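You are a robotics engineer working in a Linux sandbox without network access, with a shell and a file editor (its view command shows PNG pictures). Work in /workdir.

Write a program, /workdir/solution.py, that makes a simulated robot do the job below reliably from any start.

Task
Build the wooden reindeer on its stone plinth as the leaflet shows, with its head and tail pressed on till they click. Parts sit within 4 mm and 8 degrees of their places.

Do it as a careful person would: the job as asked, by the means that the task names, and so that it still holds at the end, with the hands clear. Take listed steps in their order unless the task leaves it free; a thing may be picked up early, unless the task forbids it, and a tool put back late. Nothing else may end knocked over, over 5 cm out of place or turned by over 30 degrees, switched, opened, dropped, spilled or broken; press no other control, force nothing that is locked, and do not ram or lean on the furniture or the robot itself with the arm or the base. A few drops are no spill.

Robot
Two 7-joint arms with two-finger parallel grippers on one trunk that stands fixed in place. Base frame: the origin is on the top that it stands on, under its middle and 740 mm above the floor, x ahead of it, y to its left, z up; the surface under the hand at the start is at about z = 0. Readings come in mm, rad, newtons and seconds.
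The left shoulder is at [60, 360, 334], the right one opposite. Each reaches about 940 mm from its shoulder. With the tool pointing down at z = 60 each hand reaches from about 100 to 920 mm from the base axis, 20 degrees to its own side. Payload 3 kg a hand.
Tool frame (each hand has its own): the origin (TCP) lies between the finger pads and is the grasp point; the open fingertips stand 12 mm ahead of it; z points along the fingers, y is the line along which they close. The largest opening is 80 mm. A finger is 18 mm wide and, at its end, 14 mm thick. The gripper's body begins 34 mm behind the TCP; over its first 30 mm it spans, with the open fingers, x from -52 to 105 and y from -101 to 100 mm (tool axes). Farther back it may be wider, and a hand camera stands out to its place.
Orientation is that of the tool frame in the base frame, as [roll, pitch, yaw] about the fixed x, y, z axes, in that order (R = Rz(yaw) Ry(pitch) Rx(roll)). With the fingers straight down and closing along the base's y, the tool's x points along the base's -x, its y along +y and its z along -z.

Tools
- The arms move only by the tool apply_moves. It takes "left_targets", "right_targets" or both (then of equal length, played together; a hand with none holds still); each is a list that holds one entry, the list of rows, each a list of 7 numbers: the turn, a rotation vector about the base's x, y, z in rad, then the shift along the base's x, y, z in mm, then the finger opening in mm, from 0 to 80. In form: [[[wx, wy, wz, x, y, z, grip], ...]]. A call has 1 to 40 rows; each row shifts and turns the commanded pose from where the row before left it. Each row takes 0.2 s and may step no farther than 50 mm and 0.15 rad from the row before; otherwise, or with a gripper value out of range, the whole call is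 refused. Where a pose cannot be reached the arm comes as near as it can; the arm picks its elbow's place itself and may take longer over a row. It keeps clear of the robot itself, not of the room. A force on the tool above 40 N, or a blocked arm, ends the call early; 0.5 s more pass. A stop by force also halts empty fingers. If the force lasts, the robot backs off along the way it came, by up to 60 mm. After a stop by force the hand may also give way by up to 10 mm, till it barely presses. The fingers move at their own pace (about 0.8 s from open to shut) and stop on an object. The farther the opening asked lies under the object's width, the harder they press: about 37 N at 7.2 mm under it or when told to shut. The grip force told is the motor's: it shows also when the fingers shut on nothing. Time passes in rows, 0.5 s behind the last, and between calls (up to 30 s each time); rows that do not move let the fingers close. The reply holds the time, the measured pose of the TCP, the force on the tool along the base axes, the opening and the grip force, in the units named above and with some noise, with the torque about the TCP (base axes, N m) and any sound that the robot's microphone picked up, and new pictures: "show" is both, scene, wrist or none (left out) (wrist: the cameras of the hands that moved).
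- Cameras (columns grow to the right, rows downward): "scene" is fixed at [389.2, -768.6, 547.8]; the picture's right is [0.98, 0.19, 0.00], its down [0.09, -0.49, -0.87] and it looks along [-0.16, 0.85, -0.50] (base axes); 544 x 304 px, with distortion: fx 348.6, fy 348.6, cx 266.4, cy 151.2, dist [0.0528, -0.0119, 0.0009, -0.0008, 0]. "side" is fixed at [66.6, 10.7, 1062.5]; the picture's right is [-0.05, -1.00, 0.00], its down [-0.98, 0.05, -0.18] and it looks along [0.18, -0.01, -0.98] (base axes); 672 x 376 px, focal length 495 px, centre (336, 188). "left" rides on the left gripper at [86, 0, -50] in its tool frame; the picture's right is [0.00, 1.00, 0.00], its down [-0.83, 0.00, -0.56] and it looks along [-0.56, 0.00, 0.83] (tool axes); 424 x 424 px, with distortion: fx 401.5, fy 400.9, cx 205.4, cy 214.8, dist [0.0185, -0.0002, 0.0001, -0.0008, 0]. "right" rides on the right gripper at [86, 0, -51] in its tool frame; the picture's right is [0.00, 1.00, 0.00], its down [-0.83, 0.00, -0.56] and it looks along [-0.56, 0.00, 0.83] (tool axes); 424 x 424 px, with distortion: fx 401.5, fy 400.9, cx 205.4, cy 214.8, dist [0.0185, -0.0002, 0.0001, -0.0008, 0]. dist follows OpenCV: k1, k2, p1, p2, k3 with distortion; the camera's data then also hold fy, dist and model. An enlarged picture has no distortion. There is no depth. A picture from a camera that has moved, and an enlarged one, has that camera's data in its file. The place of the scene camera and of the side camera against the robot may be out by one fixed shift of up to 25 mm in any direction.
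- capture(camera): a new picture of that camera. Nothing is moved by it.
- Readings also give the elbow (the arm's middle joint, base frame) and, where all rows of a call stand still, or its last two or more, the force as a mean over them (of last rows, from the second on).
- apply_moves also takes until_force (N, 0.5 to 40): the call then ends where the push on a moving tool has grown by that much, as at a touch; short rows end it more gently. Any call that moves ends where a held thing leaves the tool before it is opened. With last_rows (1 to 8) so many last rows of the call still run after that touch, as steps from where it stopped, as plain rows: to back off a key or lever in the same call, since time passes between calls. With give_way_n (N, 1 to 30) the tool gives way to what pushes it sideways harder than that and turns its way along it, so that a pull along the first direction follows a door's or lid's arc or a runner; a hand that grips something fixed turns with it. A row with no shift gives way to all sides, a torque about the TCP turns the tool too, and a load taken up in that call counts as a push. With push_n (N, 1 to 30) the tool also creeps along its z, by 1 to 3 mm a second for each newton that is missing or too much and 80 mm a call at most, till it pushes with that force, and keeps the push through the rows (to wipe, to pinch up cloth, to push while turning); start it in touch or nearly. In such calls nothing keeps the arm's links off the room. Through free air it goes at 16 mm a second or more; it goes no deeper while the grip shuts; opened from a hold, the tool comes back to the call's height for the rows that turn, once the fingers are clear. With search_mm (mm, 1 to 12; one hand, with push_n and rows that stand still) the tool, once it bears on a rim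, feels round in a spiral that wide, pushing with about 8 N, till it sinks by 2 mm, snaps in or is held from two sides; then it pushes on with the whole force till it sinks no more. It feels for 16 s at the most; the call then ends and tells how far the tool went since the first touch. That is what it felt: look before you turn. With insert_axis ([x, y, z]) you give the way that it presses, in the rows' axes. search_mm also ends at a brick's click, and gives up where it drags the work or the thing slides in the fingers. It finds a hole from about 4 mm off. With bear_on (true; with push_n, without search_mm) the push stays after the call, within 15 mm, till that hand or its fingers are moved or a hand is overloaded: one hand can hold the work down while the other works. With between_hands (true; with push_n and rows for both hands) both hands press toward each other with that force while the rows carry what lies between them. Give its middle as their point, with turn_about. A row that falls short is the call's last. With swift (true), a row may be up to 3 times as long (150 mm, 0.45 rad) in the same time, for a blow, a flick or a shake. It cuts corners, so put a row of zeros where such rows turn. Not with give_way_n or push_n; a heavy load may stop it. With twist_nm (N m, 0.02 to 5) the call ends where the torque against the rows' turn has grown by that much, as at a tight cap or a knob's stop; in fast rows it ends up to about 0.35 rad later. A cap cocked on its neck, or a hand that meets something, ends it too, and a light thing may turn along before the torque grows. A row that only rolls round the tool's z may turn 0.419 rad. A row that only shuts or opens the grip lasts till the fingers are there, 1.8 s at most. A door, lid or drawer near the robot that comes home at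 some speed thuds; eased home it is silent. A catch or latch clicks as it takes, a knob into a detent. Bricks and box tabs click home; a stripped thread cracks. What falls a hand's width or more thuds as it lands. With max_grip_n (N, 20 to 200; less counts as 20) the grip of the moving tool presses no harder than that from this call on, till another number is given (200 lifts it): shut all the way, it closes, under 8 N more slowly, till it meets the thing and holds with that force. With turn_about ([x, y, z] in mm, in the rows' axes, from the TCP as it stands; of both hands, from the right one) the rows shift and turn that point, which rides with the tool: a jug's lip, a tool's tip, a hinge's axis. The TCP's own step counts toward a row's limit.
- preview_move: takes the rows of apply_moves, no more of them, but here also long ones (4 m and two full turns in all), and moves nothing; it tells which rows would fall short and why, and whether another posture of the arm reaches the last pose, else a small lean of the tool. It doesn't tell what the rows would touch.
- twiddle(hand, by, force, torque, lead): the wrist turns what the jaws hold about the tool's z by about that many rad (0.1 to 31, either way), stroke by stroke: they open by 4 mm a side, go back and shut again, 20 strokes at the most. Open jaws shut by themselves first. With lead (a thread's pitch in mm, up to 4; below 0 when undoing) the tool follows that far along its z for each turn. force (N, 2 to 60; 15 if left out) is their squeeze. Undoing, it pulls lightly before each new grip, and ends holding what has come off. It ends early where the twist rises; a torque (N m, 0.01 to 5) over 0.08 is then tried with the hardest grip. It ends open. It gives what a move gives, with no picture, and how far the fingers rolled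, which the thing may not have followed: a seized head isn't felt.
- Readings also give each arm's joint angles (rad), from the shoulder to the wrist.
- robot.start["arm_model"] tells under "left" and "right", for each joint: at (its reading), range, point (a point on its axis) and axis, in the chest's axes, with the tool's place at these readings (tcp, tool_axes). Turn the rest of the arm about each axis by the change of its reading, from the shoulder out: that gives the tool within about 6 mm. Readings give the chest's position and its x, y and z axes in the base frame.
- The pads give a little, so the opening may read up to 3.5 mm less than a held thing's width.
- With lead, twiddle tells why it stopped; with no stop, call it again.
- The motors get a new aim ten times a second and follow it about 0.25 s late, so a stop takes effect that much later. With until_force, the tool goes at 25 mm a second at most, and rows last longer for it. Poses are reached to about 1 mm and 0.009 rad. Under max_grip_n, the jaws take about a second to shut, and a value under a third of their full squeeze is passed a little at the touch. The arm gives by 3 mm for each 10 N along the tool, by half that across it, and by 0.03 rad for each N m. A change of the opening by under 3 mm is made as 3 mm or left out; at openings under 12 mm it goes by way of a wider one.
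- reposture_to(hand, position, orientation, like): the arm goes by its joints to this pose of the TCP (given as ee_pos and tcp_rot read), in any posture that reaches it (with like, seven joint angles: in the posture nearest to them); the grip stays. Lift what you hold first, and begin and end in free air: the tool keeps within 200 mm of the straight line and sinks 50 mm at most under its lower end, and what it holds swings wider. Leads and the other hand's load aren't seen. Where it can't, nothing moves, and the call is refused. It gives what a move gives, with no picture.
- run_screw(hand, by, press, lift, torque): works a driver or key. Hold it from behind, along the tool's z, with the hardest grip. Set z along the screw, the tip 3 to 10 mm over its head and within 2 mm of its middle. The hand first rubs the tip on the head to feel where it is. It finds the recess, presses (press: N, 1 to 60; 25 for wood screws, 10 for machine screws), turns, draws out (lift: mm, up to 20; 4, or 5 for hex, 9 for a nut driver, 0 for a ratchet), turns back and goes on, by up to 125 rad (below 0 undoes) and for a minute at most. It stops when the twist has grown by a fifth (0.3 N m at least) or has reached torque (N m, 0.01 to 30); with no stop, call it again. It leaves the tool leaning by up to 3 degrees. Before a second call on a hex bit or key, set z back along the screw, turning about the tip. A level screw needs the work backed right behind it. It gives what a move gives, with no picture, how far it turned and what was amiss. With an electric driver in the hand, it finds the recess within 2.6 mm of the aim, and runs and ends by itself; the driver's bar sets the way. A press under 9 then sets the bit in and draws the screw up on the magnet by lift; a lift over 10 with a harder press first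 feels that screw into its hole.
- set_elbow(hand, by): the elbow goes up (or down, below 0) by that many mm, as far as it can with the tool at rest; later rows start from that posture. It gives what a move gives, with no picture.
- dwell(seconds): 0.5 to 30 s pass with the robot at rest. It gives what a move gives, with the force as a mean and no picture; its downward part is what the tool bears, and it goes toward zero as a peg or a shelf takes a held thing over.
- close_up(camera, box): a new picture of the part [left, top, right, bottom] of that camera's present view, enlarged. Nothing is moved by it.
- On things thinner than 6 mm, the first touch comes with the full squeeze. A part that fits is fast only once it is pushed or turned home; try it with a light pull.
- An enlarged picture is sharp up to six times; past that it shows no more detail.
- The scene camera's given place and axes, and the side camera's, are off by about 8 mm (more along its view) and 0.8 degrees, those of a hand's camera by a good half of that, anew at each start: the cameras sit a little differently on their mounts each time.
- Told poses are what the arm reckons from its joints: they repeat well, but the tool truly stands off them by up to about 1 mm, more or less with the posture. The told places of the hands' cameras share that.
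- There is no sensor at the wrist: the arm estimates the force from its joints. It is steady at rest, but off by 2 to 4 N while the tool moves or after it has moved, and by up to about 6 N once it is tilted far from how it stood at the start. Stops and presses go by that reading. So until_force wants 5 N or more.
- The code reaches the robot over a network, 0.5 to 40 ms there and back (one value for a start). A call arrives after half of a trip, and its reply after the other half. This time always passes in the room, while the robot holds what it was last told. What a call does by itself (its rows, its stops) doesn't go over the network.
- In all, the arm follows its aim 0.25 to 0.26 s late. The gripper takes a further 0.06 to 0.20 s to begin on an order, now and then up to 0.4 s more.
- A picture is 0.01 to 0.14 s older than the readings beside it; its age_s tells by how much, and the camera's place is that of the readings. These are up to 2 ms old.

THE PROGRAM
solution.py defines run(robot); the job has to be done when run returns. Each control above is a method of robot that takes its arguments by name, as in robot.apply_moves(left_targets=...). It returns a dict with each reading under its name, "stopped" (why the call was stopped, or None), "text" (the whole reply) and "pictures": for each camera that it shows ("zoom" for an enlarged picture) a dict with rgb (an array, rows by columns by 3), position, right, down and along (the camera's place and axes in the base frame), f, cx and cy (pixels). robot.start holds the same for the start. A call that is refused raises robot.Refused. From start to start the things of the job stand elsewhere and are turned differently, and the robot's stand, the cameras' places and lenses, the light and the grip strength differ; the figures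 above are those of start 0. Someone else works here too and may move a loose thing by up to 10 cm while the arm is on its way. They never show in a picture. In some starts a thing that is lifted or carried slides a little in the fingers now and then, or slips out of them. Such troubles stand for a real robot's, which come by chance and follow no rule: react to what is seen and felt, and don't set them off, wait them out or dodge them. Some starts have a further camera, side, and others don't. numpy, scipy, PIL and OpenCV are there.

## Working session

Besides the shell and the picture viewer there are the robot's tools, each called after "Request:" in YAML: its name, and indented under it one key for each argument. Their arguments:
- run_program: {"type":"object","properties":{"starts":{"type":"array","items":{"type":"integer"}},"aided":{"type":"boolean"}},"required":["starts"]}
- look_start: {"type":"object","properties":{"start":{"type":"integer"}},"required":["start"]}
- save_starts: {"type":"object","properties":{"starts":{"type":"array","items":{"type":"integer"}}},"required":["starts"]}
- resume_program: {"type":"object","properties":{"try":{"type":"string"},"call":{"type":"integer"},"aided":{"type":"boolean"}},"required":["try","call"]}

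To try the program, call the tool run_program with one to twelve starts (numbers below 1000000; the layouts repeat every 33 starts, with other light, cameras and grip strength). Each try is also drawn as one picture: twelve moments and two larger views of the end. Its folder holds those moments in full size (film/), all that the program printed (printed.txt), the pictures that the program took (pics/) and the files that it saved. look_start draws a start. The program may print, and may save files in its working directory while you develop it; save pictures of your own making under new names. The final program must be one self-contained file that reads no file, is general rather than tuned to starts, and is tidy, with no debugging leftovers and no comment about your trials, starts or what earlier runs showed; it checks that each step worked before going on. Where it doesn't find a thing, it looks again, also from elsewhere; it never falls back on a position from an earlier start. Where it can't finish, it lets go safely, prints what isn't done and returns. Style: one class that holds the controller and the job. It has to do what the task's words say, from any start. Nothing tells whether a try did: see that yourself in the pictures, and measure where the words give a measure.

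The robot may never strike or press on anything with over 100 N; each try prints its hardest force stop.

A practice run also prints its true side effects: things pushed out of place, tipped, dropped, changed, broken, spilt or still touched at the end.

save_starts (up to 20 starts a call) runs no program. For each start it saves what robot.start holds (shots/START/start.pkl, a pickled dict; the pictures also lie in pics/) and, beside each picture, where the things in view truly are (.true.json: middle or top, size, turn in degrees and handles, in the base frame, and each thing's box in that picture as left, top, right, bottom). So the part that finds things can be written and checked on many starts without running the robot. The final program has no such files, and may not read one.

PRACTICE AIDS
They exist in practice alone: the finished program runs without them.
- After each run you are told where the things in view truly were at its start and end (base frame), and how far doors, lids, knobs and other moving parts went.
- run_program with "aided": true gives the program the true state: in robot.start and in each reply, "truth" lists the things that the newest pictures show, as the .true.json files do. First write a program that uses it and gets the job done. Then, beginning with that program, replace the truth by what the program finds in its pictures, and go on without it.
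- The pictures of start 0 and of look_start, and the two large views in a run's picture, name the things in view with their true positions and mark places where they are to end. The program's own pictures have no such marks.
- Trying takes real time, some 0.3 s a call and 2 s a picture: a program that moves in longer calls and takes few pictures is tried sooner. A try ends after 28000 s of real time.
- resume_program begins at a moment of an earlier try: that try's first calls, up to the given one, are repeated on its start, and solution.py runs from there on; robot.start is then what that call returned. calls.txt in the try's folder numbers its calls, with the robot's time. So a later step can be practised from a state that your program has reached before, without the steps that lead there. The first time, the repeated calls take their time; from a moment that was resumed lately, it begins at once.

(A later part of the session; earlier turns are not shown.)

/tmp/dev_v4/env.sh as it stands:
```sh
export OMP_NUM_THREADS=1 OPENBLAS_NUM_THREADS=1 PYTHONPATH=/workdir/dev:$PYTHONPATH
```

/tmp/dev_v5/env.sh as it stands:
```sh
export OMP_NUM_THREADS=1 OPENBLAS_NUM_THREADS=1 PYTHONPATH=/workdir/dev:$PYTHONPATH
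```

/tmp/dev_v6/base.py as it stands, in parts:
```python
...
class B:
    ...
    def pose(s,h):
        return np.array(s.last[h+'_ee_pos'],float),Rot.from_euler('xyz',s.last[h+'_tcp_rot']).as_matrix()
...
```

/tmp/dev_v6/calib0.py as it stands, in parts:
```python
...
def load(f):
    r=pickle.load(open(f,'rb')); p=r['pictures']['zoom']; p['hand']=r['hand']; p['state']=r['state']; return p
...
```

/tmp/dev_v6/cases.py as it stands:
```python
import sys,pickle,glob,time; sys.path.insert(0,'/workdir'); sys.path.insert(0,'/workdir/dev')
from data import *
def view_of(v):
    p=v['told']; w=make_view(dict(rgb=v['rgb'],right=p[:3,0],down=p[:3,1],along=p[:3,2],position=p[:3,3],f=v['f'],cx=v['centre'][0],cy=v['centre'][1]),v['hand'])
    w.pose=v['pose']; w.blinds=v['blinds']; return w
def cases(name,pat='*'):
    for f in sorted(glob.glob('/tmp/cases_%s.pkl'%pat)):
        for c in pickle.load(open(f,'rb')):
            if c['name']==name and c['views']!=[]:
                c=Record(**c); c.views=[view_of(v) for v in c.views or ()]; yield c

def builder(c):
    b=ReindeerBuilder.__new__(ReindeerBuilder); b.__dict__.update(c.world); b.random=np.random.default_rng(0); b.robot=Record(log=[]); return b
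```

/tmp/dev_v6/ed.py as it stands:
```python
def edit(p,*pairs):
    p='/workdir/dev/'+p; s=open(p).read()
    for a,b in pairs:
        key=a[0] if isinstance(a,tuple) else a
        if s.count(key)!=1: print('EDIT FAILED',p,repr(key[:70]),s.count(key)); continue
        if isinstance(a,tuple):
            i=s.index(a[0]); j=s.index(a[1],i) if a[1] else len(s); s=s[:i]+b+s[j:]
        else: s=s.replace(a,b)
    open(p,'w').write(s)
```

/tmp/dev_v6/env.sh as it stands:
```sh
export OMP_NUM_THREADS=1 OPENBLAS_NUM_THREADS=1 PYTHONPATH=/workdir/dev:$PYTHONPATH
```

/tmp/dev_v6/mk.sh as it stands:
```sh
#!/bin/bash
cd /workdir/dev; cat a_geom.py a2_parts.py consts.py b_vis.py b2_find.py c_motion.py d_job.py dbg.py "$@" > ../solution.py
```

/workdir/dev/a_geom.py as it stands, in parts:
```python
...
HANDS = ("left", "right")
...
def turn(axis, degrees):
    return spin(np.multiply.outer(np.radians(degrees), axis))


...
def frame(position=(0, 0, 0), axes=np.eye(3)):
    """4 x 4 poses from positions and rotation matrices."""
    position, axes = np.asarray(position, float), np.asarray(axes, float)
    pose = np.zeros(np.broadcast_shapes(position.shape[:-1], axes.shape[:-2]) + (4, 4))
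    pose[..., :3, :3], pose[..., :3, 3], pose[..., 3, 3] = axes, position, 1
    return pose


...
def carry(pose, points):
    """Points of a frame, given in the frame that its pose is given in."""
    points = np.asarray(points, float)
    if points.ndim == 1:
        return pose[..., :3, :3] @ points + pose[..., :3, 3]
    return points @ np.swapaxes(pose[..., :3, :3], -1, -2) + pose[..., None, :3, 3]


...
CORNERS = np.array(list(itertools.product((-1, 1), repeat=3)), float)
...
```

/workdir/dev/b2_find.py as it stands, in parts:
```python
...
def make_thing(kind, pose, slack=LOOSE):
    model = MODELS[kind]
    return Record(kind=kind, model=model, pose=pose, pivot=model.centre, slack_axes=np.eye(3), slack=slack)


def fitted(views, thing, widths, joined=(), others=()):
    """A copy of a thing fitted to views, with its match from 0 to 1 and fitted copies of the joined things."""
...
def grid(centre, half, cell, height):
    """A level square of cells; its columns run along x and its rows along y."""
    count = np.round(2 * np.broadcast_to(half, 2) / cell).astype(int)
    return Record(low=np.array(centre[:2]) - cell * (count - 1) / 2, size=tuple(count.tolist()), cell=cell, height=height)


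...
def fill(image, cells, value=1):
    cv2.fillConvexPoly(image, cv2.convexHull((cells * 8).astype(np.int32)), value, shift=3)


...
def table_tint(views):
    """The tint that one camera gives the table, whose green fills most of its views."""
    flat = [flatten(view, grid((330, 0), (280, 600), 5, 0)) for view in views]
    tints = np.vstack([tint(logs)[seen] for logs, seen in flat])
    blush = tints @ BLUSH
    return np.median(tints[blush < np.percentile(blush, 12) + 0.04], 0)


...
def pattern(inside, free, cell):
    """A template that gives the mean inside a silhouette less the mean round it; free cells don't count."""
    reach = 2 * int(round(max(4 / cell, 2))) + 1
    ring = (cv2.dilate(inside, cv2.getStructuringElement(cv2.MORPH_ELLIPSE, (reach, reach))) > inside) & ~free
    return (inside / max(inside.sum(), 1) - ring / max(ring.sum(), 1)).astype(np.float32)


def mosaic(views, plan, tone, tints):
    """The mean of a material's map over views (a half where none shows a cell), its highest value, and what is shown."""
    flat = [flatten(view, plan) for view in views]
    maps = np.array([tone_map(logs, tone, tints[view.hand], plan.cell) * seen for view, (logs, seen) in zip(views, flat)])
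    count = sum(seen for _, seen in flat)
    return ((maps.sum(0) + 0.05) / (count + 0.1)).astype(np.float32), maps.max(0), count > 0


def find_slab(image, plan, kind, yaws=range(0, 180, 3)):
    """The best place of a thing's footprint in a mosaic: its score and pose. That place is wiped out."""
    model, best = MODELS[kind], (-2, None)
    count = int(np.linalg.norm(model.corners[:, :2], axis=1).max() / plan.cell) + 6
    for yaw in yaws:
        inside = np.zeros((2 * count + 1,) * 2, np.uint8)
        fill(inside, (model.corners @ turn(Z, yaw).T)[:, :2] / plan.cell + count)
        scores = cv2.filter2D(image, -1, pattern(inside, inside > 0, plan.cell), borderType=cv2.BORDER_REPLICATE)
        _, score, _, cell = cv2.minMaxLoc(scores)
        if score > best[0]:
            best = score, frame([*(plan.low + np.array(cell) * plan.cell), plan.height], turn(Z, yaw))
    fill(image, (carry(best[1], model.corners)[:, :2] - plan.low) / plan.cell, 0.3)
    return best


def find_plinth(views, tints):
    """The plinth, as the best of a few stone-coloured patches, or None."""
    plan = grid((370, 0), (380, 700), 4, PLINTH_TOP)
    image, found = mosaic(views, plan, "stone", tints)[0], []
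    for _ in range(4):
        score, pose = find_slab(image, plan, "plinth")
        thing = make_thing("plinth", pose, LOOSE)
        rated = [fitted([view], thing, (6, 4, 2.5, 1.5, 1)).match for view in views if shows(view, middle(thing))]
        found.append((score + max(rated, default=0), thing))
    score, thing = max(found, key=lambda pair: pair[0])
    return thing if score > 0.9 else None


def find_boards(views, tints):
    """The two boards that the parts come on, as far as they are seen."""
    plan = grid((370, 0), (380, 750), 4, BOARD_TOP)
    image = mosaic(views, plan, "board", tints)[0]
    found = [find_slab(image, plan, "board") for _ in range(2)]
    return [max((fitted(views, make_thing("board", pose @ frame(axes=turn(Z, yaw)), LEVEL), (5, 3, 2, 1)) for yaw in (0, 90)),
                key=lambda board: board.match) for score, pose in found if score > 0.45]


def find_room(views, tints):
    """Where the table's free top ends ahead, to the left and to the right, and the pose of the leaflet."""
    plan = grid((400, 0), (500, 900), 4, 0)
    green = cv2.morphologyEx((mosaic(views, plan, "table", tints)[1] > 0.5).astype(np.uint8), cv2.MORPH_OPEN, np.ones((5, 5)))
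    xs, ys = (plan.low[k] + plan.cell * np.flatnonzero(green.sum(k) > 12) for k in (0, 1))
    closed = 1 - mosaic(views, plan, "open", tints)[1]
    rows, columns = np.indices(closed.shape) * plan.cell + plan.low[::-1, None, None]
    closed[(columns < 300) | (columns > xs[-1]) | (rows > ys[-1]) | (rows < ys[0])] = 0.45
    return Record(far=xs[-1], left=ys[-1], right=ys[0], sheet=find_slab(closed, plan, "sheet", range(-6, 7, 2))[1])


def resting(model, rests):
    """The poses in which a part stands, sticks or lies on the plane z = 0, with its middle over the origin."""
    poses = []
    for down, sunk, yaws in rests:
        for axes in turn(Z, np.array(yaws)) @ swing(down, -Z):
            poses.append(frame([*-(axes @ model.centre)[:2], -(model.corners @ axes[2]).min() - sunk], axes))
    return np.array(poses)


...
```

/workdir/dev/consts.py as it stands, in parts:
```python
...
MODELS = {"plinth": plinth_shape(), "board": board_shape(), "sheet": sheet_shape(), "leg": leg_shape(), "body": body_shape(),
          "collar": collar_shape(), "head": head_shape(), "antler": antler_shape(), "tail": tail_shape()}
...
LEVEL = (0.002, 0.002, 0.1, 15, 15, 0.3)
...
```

View /tmp/m.png

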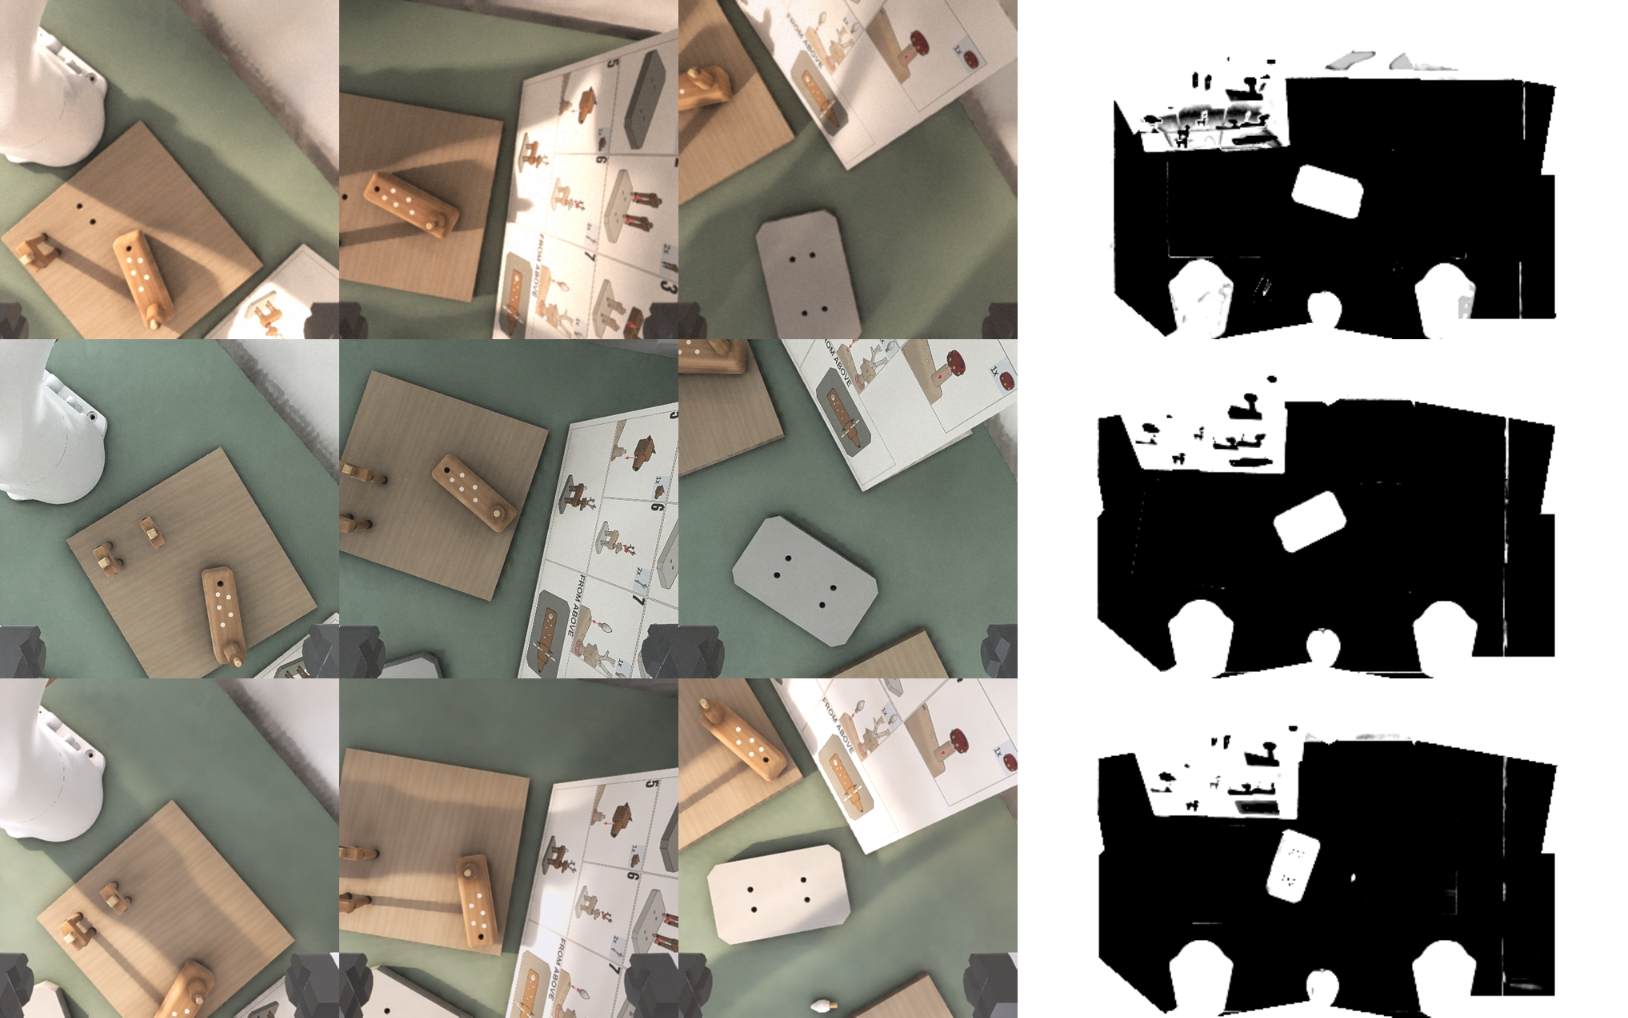

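```bash
cd /workdir; . dev/env.sh; cd dev; python - <<'E'
from ed import edit
edit('b2_find.py',
(('def find_slab(','def find_plinth('),'''def find_slab(image, plan, corners, yaws=range(0, 180, 3)):
    """The best place of a footprint in a mosaic: its score and pose. That place is wiped out."""
    best, count = (-2, None), int(np.linalg.norm(corners[:, :2], axis=1).max() / plan.cell) + 6
    for yaw in yaws:
        inside = np.zeros((2 * count + 1,) * 2, np.uint8)
        fill(inside, (corners @ turn(Z, yaw).T)[:, :2] / plan.cell + count)
        scores = cv2.filter2D(image, -1, pattern(inside, inside > 0, plan.cell), borderType=cv2.BORDER_REPLICATE)
        _, score, _, cell = cv2.minMaxLoc(scores)
        if score > best[0]:
            best = score, frame([*(plan.low + np.array(cell) * plan.cell), plan.height], turn(Z, yaw))
    fill(image, (carry(best[1], corners)[:, :2] - plan.low) / plan.cell, 0.3)
    return best


'''),
('find_slab(image, plan, "plinth")','find_slab(image, plan, MODELS["plinth"].corners)'),
('find_slab(image, plan, "board")','find_slab(image, plan, MODELS["board"].corners)'),
(('def find_room(','def resting('),'''def find_room(views, tints):
    """Where the table's free top ends ahead, to the left and to the right."""
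    plan = grid((400, 0), (500, 900), 4, 0)
    green = cv2.morphologyEx((mosaic(views, plan, "table", tints)[1] > 0.5).astype(np.uint8), cv2.MORPH_OPEN, np.ones((5, 5)))
    xs, ys = (plan.low[k] + plan.cell * np.flatnonzero(green.sum(k) > 12) for k in (0, 1))
    return Record(far=xs[-1], left=ys[-1], right=ys[0])


def find_sheet(views, tints, room):
    """The leaflet, by the straight edge of its front foot, with its match from 0 to 1."""
    plan = grid(((room.far + 150) / 2, (room.left + room.right) / 2), ((room.far - 350) / 2, (room.left - room.right) / 2), 4, 0)
    image = 1 - sum(mosaic(views, plan, tone, tints)[1] for tone in ("table", "open")) / 2
    feet = [find_slab(image, plan, (CORNERS + X) * [16, 210, 0], range(-15, 16))[1] for _ in range(4)]
    return max((fitted(views, make_thing("sheet", pose, LEVEL), (8, 5, 3, 2, 1)) for pose in feet), key=lambda sheet: sheet.match)


'''))
E
cd ..; ./dev/mk.sh; cat > /tmp/t25.py <<'E'
from cases import *
import json
np.set_printoptions(suppress=True,precision=1,linewidth=220)
for f in sorted(glob.glob('/tmp/ov_*.pkl')):
    run=f[8:-4]; vs=[view_of(v) for v in pickle.load(open(f,'rb'))]
    tints={h:table_tint([v for v in vs if v.hand==h]) for h in HANDS}
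    room=find_room(vs,tints); t0=time.time(); sh=find_sheet(vs,tints,room); s=int(run.split('start')[1])
    tr=[t for g in glob.glob('/workdir/shots/%d/pics/*.true.json'%(s%33)) for t in json.load(open(g))['things'] if 'leaflet' in t['name']][0]
    print(run,'err',carry(sh.pose,[97,0,0])[:2]-tr['centre'][:2],round(np.degrees(np.arctan2(sh.pose[1,0],sh.pose[0,0]))-tr['yaw']-90,1),'match %.2f'%sh.match,'%.1fs'%(time.time()-t0),room.far-tr['centre'][0])
E
cd /tmp; timeout 570 python /tmp/t25.py
```

```text
012_start26 err [1.  4.8] 0.5 match 0.64 0.5s 110.0
013_start67 err [2.6 2.5] 0.1 match 0.74 0.5s 107.0
013_start68 err [3.9 2.6] -0.1 match 0.65 0.5s 101.0
013_start69 err [-1.6  1.2] 0.4 match 0.73 0.5s 87.0
013_start77 err [1.3 2.8] -0.1 match 0.70 0.5s 100.0
015_start101 err [ 1.7 -2.2] -0.3 match 0.66 0.5s 97.0
015_start102 err [0.1 0.5] 0.7 match 0.75 0.5s 99.0
015_start114 err [-2.7  5.1] -0.1 match 0.66 0.5s 104.0
015_start117 err [ 0.6 -0.4] -0.2 match 0.73 0.5s 99.0
016_start134 err [0.9 4.5] -0.1 match 0.66 0.5s 93.0
016_start135 err [ 2.4 -1. ] 0.1 match 0.75 0.4s 95.0
016_start147 err [-0.5  2.4] -0.0 match 0.64 0.5s 116.0
016_start150 err [-4.1  2. ] 0.2 match 0.70 0.5s 99.0
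017_start152 err [-0.2  1.4] -0.0 match 0.66 0.5s 102.0
017_start154 err [0.6 5.1] -0.2 match 0.65 0.5s 100.0
017_start158 err [2.7 5.6] 0.4 match 0.66 0.4s 102.0
017_start160 err [-5.1  1.3] 0.1 match 0.74 0.4s 115.0
018_start168 err [-0.5  2.5] 0.4 match 0.71 0.4s 103.0
018_start179 err [-1.3 -3.2] 0.1 match 0.72 0.4s 100.0
018_start189 err [-1.4 -5.1] 0.5 match 0.73 0.4s 103.0
018_start190 err [ 0.5 -3.6] -0.0 match 0.67 0.4s 99.0
019_start200 err [-2.1  0. ] -0.2 match 0.65 0.4s 97.0
019_start201 err [2.5 0.8] 0.1 match 0.74 0.4s 95.0
019_start203 err [-5.9  9.3] 0.0 match 0.62 0.4s 97.0
019_start216 err [ 0.4 -0. ] -0.2 match 0.72 0.4s 107.0
019_start228 err [-1.  -1.7] -0.5 match 0.75 0.4s 123.0
019_start229 err [-3.3  0.7] 0.6 match 0.53 0.4s 95.0
020_start202 err [-3.7  0.6] 0.5 match 0.64 0.4s 86.0
020_start207 err [ 0.3 -4. ] 0.5 match 0.57 0.4s 99.0
020_start211 err [ 2.2 -2.1] 0.1 match 0.69 0.4s 112.0
020_start215 err [ 7.1 -0.8] 0.0 match 0.67 0.4s 99.0
020_start222 err [-0.4 -1.5] 0.7 match 0.70 0.4s 103.0
020_start230 err [-3.2  2.8] 0.0 match 0.71 0.4s 100.0
022_start231 err [-0.5 -1.9] 0.3 match 0.70 0.4s 103.0
022_start238 err [2.3 2.5] 0.2 match 0.76 0.4s 109.0
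022_start243 err [6.8 0.9] 0.3 match 0.65 0.5s 109.0
022_start247 err [4.4 2.7] 0.3 match 0.80 0.4s 117.0
022_start250 err [6.7 0.2] -0.2 match 0.73 0.4s 107.0
022_start254 err [2.  4.8] -0.1 match 0.70 0.4s 95.0
022_start258 err [ 3.4 -3.4] -0.3 match 0.72 0.4s 92.0
023_start237 err [ 3.3 -1.7] 0.1 match 0.60 0.4s 115.0
023_start239 err [-10.7   2.3] -0.4 match 0.65 0.4s 100.0
023_start241 err [4.1 2.3] 0.3 match 0.75 0.4s 105.0
023_start252 err [0.6 1.2] -0.5 match 0.65 0.4s 112.0
023_start260 err [-0.9 22.9] 0.1 match 0.44 0.5s 118.0
```

```bash
cd /workdir; . dev/env.sh; python dev/sum.py 023_start252 022_start238 | cut -c1-170
```

```text
== 023_start252
STOP 62 apply_moves stopped in row 5 (right hand): the held thing left the tool
62 pick False gap 0.0 force [ 1. 1.8 -2.9] shift [ 0.45 -2.43 0.17] agree [0.84] 
62 fit_part leg FALSE (4s)
224 pick False gap 34.8 force [ 0. -0.4 0.1] shift [1.37 0.85 0.04] agree [0.81] 
224 fit_part collar FALSE (13s)
236 inspect False right collar mid [ 256.2 -307.1 15.1] [ 256.2 -307.1 15.1] yaw 32.4 tilt 0.3 agree [0.00] (11s)
254 search [328.4 -61.3 21.9] yaw 156.8 tilt 0.1 boards ['[ 358.6 -413.1 18.3] yaw 103.6 tilt 0.1', '[350.2 234.7 18.5] yaw 90.2 tilt 0.1']
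254 fit_part collar FALSE (33s)
272 search [326. -66.6 21.8] yaw 156.9 tilt 0.1 boards ['[ 358.6 -413.1 18.3] yaw 103.6 tilt 0.1', '[350.2 234.7 18.5] yaw 90.2 tilt 0.1']
272 fit_part collar FALSE (27s)
290 search [329.1 -62.5 21.9] yaw 156.8 tilt 0.0 boards ['[ 358.6 -413.1 18.3] yaw 103.6 tilt 0.1', '[350.2 234.7 18.5] yaw 90.2 tilt 0.1']
290 fit_part collar FALSE (21s)
308 inspect False left collar mid [618.4 50.7 13.6] [618.4 50.7 13.6] yaw 178.7 tilt 92.0 agree [0.00] (12s)
308 inspect False right collar mid [618.4 50.7 13.6] [618.4 50.7 13.6] yaw 178.7 tilt 92.0 agree [0.00] (25s)
326 search [329.1 -62.5 21.9] yaw 156.8 tilt 0.0 boards ['[ 358.6 -413.1 18.3] yaw 103.6 tilt 0.1', '[350.2 234.7 18.5] yaw 90.2 tilt 0.1']
326 fit_part collar FALSE (41s)
344 search [329.1 -62.5 21.9] yaw 156.8 tilt 0.0 boards ['[ 358.6 -413.1 18.3] yaw 103.6 tilt 0.1', '[350.2 234.7 18.5] yaw 90.2 tilt 0.1']
344 fit_part collar FALSE (23s)
STOP 349 reposture_to stopped (left hand): the held thing left the tool
NOTE 349 [('heard', 'thud'), ('stopped (left hand)', 'the held thing left the tool')]
349 travel FAILED left [ 0.15 -0.33 0.18 2.18 0.09 1.66 -0.15] 
349 look FAILED 
361 search [328.7 -64.4 22.1] yaw 157.2 tilt 0.2 boards ['[ 358.6 -413.1 18.3] yaw 103.6 tilt 0.1', '[350.2 234.7 18.5] yaw 90.2 tilt 0.1']
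361 fit_part collar FALSE (12s)
534 measure True agree [0.62] n 3 inhand [-0.4 -0. -1.5 0.4 0.2 -0.9] off [-0.4 -0. 0.9 -0.2 -0.1 19.9] 
537 measure True agree [0.58] n 2 inhand [-0. -0.2 -1.3 0.3 0. -0.6] off [ 0.1 -0.5 -0.1 0.1 0.1 13.3] 
547 seen_on_seat seen agree [0.57] n 2 off [ 4.6 -1.5 -0.3 -0.7 -1.2 -0.6] 
real 1163 cpu 319 mem 477
== 022_start238
STOP 61 reposture_to stopped (right hand): the held thing left the tool
61 travel FAILED right [ 0.49 0.1 0.23 2.53 -0.05 0.51 0.69] 
61 carry_over FAILED 
63 fit_part leg FALSE (5s)
95 search [404.6 -17. 22.1] yaw 93.5 tilt 0.1 boards ['[ 347.4 -349.8 18.3] yaw 89.7 tilt 0.1', '[314. 303.8 18.5] yaw 93.1 tilt 0.0']
95 best_plan left cost 6.4 w 44 hold [ 4.5 0. 52.3] slant 29 75
STOP 106 apply_moves stopped in row 6 (left hand): the held thing left the tool
106 pick False gap 23.0 force [-1.8 -2.7 -1.6] shift [-0.27 -2.81 0.12] agree [0.79] 
106 fit_part leg FALSE (44s)
129 search [404.6 -17. 22.1] yaw 93.5 tilt 0.1 boards ['[ 347.4 -350.1 18.4] yaw 89.7 tilt 0.1', '[314.2 303.5 18.4] yaw 93.1 tilt 0.0']
151 measure True agree [0.89] n 2 inhand [-0. 0.1 -8.9 2.1 -1.4 0. ] off [-0.2 -0.4 8.7 0.3 2.8 40.3] 
212 route LOW left 4 
264 route LOW left FAILED 
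264 travel FAILED left [ 0.83 -0.4 0.73 2.82 2.3 -0.31 -0.91] (4s)
264 route LOW left FAILED (3s)
264 travel FAILED left [-0.03 -0.97 1.73 2.88 2.18 0.18 -1.2 ] (5s)
421 measure True agree [0.56] n 3 inhand [-0.1 -0.3 0.3 -1.6 -0.7 -0.6] off [ 0.1 -0.2 0. 0.3 -0.6 20.7] 
425 measure True agree [0.56] n 2 inhand [ 0.6 -0.2 0.3 -1.5 -0.6 -0.6] off [-0.2 0.8 0.2 -0.6 0. 14.3] 
431 seen_on_seat seen agree [0.60] n 2 off [-1.7 4.1 0.3 0.5 1.2 -0. ] 
431 route LOW left 4 
440 inspect True right antler mid [ 360.8 -322.2 43.7] [ 341.6 -322.1 18. ] yaw -90.6 tilt 3.0 agree [0.57] (14s)
STOP 451 apply_moves stopped in row 5 (right hand): the held thing left the tool
451 pick False gap 0.0 force [-1.6 1.8 -3.2] shift [-0.4 0.05 0.09] agree [0.69] 
451 fit_part antler FALSE (16s)
474 search [404.6 -17. 22.1] yaw 93.5 tilt 0.1 boards ['[ 347.2 -347.5 18.3] yaw 89.6 tilt 0.0', '[313.1 303.4 18.5] yaw 93.1 tilt 0.0']
494 measure True agree [0.62] n 2 inhand [ 0.6 -0.3 -0.1 0.2 0.8 -2.7] off [ 1.5 -1.4 -0.8 -1.1 -0.7 40.3] 
501 measure True agree [0.60] n 3 inhand [ 0.6 -0. -0.2 0.5 1.1 -3.1] off [ 0.2 -0.1 0.4 0.3 -0.1 20.9] 
504 measure True agree [0.58] n 2 inhand [ 0.6 -0.1 -0.1 0.5 1.2 -2.9] off [ 0.2 -0.2 -0.3 0.3 0.1 13.8] 
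510 seen_on_seat seen agree [0.62] n 2 off [ 0.4 -3.3 -0.7 -0.7 0.2 0.4] 
518 best_plan DETOUR right cost 5.7 w 17 hold [-7.5 0. 9.5] slant 12 15
REFUSED reposture_to it found no way there; nothing moved
539 lay_down laid at [ 459. -293. 18.] 
539 fit_part tail FALSE (27s)
STOP 554 apply_moves stopped in row 5 (right hand): the held thing left the tool
554 pick False gap 0.0 force [-2.7 0.8 -3.1] shift [-0.45 1.04 0.55] agree [0.76] 
554 fit_part tail FALSE (8s)
586 search [404.6 -17. 22.1] yaw 93.5 tilt 0.1 boards ['[ 344.6 -347.6 18.4] yaw 89.8 tilt 0.0', '[313.1 303.4 18.5] yaw 93.1 tilt 0.0']
602 route LOW left FAILED (3s)
602 travel FAILED left [ 0.75 -0.14 0.47 2.84 -1.89 0.86 -2.32] (5s)
602 route LOW left FAILED 
602 travel FAILED left [ 0.45 -1.37 2.13 2.88 2.68 -0.14 1.35] 
602 route LOW left FAILED 
602 travel FAILED left [ 0.38 -0.63 0.79 2.91 -2.67 0.16 -1.65] (3s)
602 route LOW left FAILED 
602 travel FAILED left [-0.14 0.51 -0.29 2.78 1.26 1.93 -0.87] 
602 route LOW left FAILED 
602 travel FAILED left [-0.14 0.51 -0.29 2.78 1.26 1.93 -0.87] 
602 route LOW left FAILED 
602 travel FAILED left [ 0.33 -0.88 0.52 2.91 -2.07 -0.36 -2.39] 
602 route LOW left FAILED 
602 travel FAILED left [ 0.56 -1.09 0.59 2.73 -2.74 -0.45 -0.76] 
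602 look FAILED (22s)
602 watch FAILED (22s)
602 fit_part tail FALSE (44s)
610 lay_down laid at [231. 64. 10.] 
610 put_away PUT AWAY 
636 route LOW left FAILED (3s)
636 travel FAILED left [-0.09 -0.49 1.34 2.81 -1.83 0.5 -2.18] (5s)
636 route LOW left FAILED 
636 travel FAILED left [ 1.71 -0.32 -0.33 2.92 -1.81 1.09 -1.66] (3s)
636 route LOW left FAILED 
636 travel FAILED left [ 0.49 -1.45 1.64 2.92 -2.47 -0.14 -0.24] 
636 route LOW left FAILED 
636 travel FAILED left [-0.14 0.51 -0.29 2.78 1.26 1.93 -0.87] 
636 route LOW left FAILED 
636 travel FAILED left [ 0.48 -0.78 0.52 2.82 -2.51 -0.27 -1.88] 
636 route LOW left FAILED 
636 travel FAILED left [-0.14 0.51 -0.29 2.78 1.26 1.93 -0.87] 
REFUSED reposture_to it found no way there; nothing moved
648 route LOW left FAILED 
648 travel FAILED left [-0.18 -0.84 1.54 2.82 0.13 0.25 1.84] (3s)
648 route LOW left FAILED 
648 travel FAILED left [-0.18 -0.84 1.54 2.82 0.13 0.25 1.84] 
648 route LOW left FAILED 
648 travel FAILED left [ 1.03 -0.61 0.26 2.91 -1.06 0.52 -2.99] (3s)
648 route LOW left FAILED 
648 travel FAILED left [-0.14 0.52 -0.29 2.77 1.26 1.93 -0.87] 
648 route LOW left 4 
669 route LOW left FAILED 
669 travel FAILED left [ 0. -0.6 0. 2.1 0. 1.4 0. ] 
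669 park FAILED left 
real 1727 cpu 378
```

```bash
cd /workdir; . dev/env.sh; python dev/sum.py 022_start231 022_start243 022_start247 022_start25[048] 023_start237 023_start241 | cut -c1-150
```

```text
== 022_start231
74 stands_still FALSE [385.7 67. 22.1] yaw 25.0 tilt 0.1 
87 stands_still FALSE [385.7 67. 22.1] yaw 25.0 tilt 0.1 
162 route LOW right FAILED 
162 travel FAILED right [ 0. -0.6 0. 2.1 0. 1.4 0. ] 
162 park FAILED right 
337 measure True agree [0.61] n 3 inhand [ 0.2 -0.1 0.4 -0.3 -2.4 -1.3] off [-0.2 -0.3 -0. 0.5 0.2 20.9] (3s)
342 measure True agree [0.58] n 2 inhand [ 0.2 -0.1 0.4 -0.1 -2.3 -1.2] off [-0.3 -0.2 -0.1 -0.1 -0.1 14.5] 
351 seen_on_seat seen agree [0.60] n 2 off [-3.2 -1.4 -0.6 -0.5 -0.2 0.5] 
357 inspect True right antler mid [ 348.2 -272. 43.9] [ 329.3 -275.6 18.1] yaw -79.2 tilt 2.9 agree [0.55] (10s)
384 measure True agree [0.62] n 3 inhand [-1.1 -0.2 -0.9 0.2 0.2 -0.7] off [-0.1 -0. 0.5 -0.1 -0.3 21.3] 
387 measure True agree [0.60] n 2 inhand [-1. -0.3 -0.9 0.1 -0. -0.9] off [-0.2 -0. -0. 0.1 -0.4 14.2] 
real 1201 cpu 182
== 022_start243
46 best_plan DETOUR right cost 7.6 w 44 hold [-8.3 0. 48.9] slant 16 15
66 lay_down laid at [ 570. -252. 9.] 
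66 fit_part leg FALSE (9s)
86 route LOW left FAILED 
86 travel FAILED left [ 0.75 0.42 0.69 2.37 -1.51 1.21 -2.28] (4s)
86 route LOW left FAILED 
86 travel FAILED left [-0.34 -0.6 1.72 2.91 -0.1 -0.15 1.84] (3s)
86 route LOW left FAILED 
86 travel FAILED left [ 1.11 0.13 0.32 2.41 -1.22 0.89 -2.42] (3s)
92 measure True agree [0.87] n 2 inhand [ 0.7 0.5 10.6 1.8 1.6 -0.1] off [ 0.7 -0.6 -10.6 -0. -3.1 40.4] 
95 route LOW left FAILED (4s)
95 travel FAILED left [ 0.43 0.01 0.78 2.86 -2.42 0.75 -2. ] (6s)
95 route LOW left FAILED (3s)
95 travel FAILED left [ 1.83 0.36 -0.52 2.25 -0.51 0.93 1.82] (4s)
95 route LOW left FAILED 
95 travel FAILED left [ 0.68 0.6 0.82 2.18 -1.13 1.57 1.5 ] (4s)
95 route LOW left FAILED 
95 travel FAILED left [ 0.44 -0.76 2.01 2.87 2.65 -0.19 -0.3 ] 
95 route LOW left FAILED 
95 travel FAILED left [-1.5 -1.45 1.95 1.01 0.61 2.09 0.14] (3s)
95 route LOW left FAILED 
95 travel FAILED left [-1.5 -1.45 1.95 1.01 0.61 2.09 0.14] (3s)
95 route LOW left 4 
449 route LOW left FAILED 
449 travel FAILED left [ 0.6 -0.52 0.64 2.87 -0.59 0.53 1.14] (4s)
449 route LOW left FAILED (3s)
449 travel FAILED left [-0.43 1.55 0.79 2.87 2.4 2.15 -2.02] (5s)
449 route LOW left FAILED (3s)
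449 travel FAILED left [ 0.18 -0.72 1.41 2.85 2.43 0.02 -0.85] (5s)
449 route LOW left FAILED (3s)
449 travel FAILED left [ 1.5 -0.52 -0.38 2.86 2.03 -0.26 -1.47] (5s)
449 route LOW left FAILED 
449 travel FAILED left [-1.53 -1.45 1.68 0.71 0.75 2.37 0.95] (4s)
real 1384 cpu 266
== 022_start247
REFUSED reposture_to it found no way there; nothing moved
REFUSED reposture_to it found no way there; nothing moved
REFUSED reposture_to it found no way there; nothing moved
REFUSED reposture_to it found no way there; nothing moved
84 travel FAILED left [ 2.58 -1.33 -1.17 2.92 -1.41 1.77 1.76] 
84 route LOW left FAILED 
84 travel FAILED left [ 0.32 -0.62 0.62 2.92 -2.3 -0.4 -3.04] (5s)
84 route LOW left FAILED 
84 travel FAILED left [ 0.25 -1.3 2.02 2.82 -2.68 0.07 0.34] 
84 route LOW left 4 
131 route LOW left FAILED 
131 travel FAILED left [ 0.97 -0.68 1.45 2.77 -0.08 1.45 0.3 ] (3s)
131 route LOW left FAILED 
131 travel FAILED left [ 2.71 0.14 -0.29 2.73 -0.43 1.33 1.73] (4s)
131 route LOW left FAILED 
131 travel FAILED left [ 1.55 -0.63 0.62 2.89 -0.19 1.39 0.92] 
286 measure True agree [0.79] n 2 inhand [-0.5 -1. -0.1 0. 0.1 8.3] off [ 1.4 -0.3 -0.2 -0.4 -0.5 28.4] 
344 route LOW left FAILED (3s)
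344 travel FAILED left [ 1.48 -0.81 -0.08 2.92 -0.81 1.07 1.27] (5s)
344 route LOW left FAILED (5s)
344 travel FAILED left [ 0.54 -0.64 0.85 2.84 2.58 -0.17 -1.32] (7s)
344 route LOW left FAILED (3s)
344 travel FAILED left [ 1.94 -0.75 -0.62 2.92 -1.38 1.23 1.66] (5s)
344 route LOW left FAILED 
344 travel FAILED left [-1.56 -1.49 1.88 0.75 0.17 2.58 -0.54] (4s)
344 route LOW left FAILED (3s)
344 travel FAILED left [ 0.47 -1.47 2.2 2.84 2.74 -0.24 1.27] (5s)
344 route LOW left FAILED 
344 travel FAILED left [-1.56 -1.49 1.88 0.75 0.17 2.58 -0.54] (4s)
363 route LOW left FAILED 
363 travel FAILED left [ 0. -0.6 0. 2.1 0. 1.4 0. ] 
363 park FAILED left 
390 measure True agree [0.55] n 2 inhand [ 0.4 -0.5 -0.4 -0.8 -1.9 -1.9] off [ 0.8 -0.2 0.3 -2.1 -1. 39.2] 
406 slide_home FAILED 
409 measure True agree [0.62] n 2 inhand [ 0.2 -0.1 -0. -0.8 -1.6 -1.7] off [ 0.2 0.4 -0.7 -0.1 -0.3 38.2] 
421 measure True agree [0.61] n 2 inhand [ 0.3 -0.5 -0.4 -0.8 -1.6 -1.3] off [ 0. 0.2 0.5 -0.2 -0.2 13.5] 
432 seen_on_seat seen agree [0.60] n 2 off [ 1.8 -2.8 1.7 -0.3 0.1 0.7] 
470 slide_home FAILED 
real 1378 cpu 235
== 022_start250
127 slide_home FAILED 
REFUSED reposture_to it found no way there; nothing moved
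REFUSED reposture_to it found no way there; nothing moved
REFUSED reposture_to it found no way there; nothing moved
REFUSED reposture_to it found no way there; nothing moved
339 measure True agree [0.59] n 2 inhand [-1. -0. 0.1 1.1 0.7 -1.6] off [-0.1 0.2 0.3 0.2 0.2 13.9] 
346 seen_on_seat seen agree [0.62] n 2 off [-0.3 3.2 0.3 0.2 -0.5 0.2] 
371 measure True agree [0.56] n 2 inhand [-0.1 -0.7 0.1 -0.2 -3. -1.3] off [-0.3 0.4 -0.3 -2.7 -0.1 39.6] 
374 route LOW left FAILED 
374 travel FAILED left [-1.54 -1.38 1.98 1.11 -0.12 2.29 -1.2 ] (4s)
423 route LOW right 4 
real 1197 cpu 178
== 022_start254
46 best_plan DETOUR right cost 7.5 w 44 hold [-7.8 0. 48. ] slant 1 0
69 lay_down laid at [ 570. -424. 9.] 
69 fit_part leg FALSE (9s)
98 route LOW left FAILED (3s)
98 travel FAILED left [ 0.03 0.35 1.15 2.75 -2. 0.95 -3.13] (5s)
98 route LOW left FAILED 
98 travel FAILED left [ 2.2 -0.57 -0.88 2.85 -1.11 1.03 1.58] (4s)
98 route LOW left FAILED 
98 travel FAILED left [-1.62 -1.54 2.11 0.75 0.38 2.27 -1.23] (4s)
98 route LOW left FAILED 
98 travel FAILED left [ 1.6 0.3 -0.21 2.3 -0.98 0.95 -2.3 ] (4s)
98 route LOW left FAILED 
98 travel FAILED left [ 0.85 -0.49 1.36 2.89 2.66 -0.36 -0.61] 
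98 route LOW left FAILED 
98 travel FAILED left [ 0.55 -0.55 0.74 2.88 0.59 0.51 1.05] (3s)
165 route LOW right FAILED 
165 travel FAILED right [ 0. -0.6 0. 2.1 0. 1.4 0. ] (4s)
165 park FAILED right (4s)
real 1273 cpu 208
== 022_start258
91 route LOW right 4 
125 route LOW left FAILED 
125 travel FAILED left [ 2.68 0.11 -0.06 2.92 -1.11 1.4 -1.31] (4s)
125 route LOW left FAILED 
125 travel FAILED left [ 0.06 -0.81 1.33 2.92 -2.03 -0.24 -2.54] (4s)
125 route LOW left FAILED 
125 travel FAILED left [-0.29 -0.16 2.74 2.72 -0.65 1.65 0.35] (4s)
308 route LOW left FAILED (5s)
308 travel FAILED left [ 0.55 -0.57 1.01 2.92 1.85 -0.18 -0.43] (7s)
308 route LOW left FAILED (5s)
308 travel FAILED left [ 0.55 -0.57 1.01 2.92 1.85 -0.18 -0.43] (7s)
308 route LOW left FAILED 
308 travel FAILED left [ 2.68 -0.95 -0.64 2.92 -1.27 2.1 0.39] (4s)
313 measure True agree [0.60] n 3 inhand [-0.4 -0.1 -1.1 -0.3 -0. -1.6] off [ 0.5 -0.1 0.1 0.6 0.6 20.8] 
319 measure True agree [0.57] n 2 inhand [-0.5 -0. -1.1 -0.2 0. -1.4] off [-0. 0.2 0. 0.2 -0.1 14.2] 
327 seen_on_seat seen agree [0.61] n 2 off [-1. 3.8 0.1 0.2 0.3 0.2] 
335 inspect True right antler mid [ 356.5 -164.3 44.4] [ 337.3 -166. 18.7] yaw -85.7 tilt 3.1 agree [0.56] (12s)
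357 measure True agree [0.58] n 2 inhand [ 1.3 -0.4 -0.5 0.1 -0. 0.5] off [ 0.7 -0.9 0.4 1.1 0.5 38.4] 
377 seen_on_seat seen agree [0.59] n 2 off [ 1.5 -3.2 -0.6 -0.6 0.4 0.3] 
real 1256 cpu 206
== 023_start237
164 search [376.7 25.9 22.1] yaw 169.4 tilt 0.1 boards ['[ 354. -254.9 18.4] yaw 95.7 tilt 0.0', '[348.4 432.6 18.4] yaw 89.8 tilt 0.1']
343 route LOW left FAILED (7s)
343 travel FAILED left [-0.01 1.34 1.37 1.21 -0.44 2.28 -3.41] (10s)
343 route LOW left FAILED (3s)
343 travel FAILED left [ 2.65 -1.26 -0.3 2.81 -0.79 2.24 0.89] (5s)
343 route LOW left FAILED (3s)
343 travel FAILED left [ 0.83 -0.92 1.29 2.89 2.46 -0.45 0.95] (5s)
343 route LOW left FAILED (3s)
343 travel FAILED left [ 2.65 -1.26 -0.3 2.81 -0.79 2.24 0.89] (5s)
real 841 cpu 210 mem 352
== 023_start241
48 best_plan right cost 6.6 w 44 hold [-8.3 -0. 49.3] slant 29 60
94 route LOW right FAILED (3s)
94 travel FAILED right [ 0. -0.6 0. 2.1 0. 1.4 0. ] (5s)
94 park FAILED right (5s)
128 route LOW left 2 
379 measure True agree [0.61] n 2 inhand [-0.3 0.1 -0. -0.9 -0.6 -1.7] off [-0.2 0.2 -0. -0.1 -0. 13.6] 
385 route LOW left 3 
425 measure False agree [0.60] n 2 inhand [ 1.2 -1.7 -0. 0.4 0. -0.9] off [-0.1 0.1 -0.2 -0.1 0.2 13.7] 
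425 line_up FAILED (4s)
real 815 cpu 189 mem 446
```

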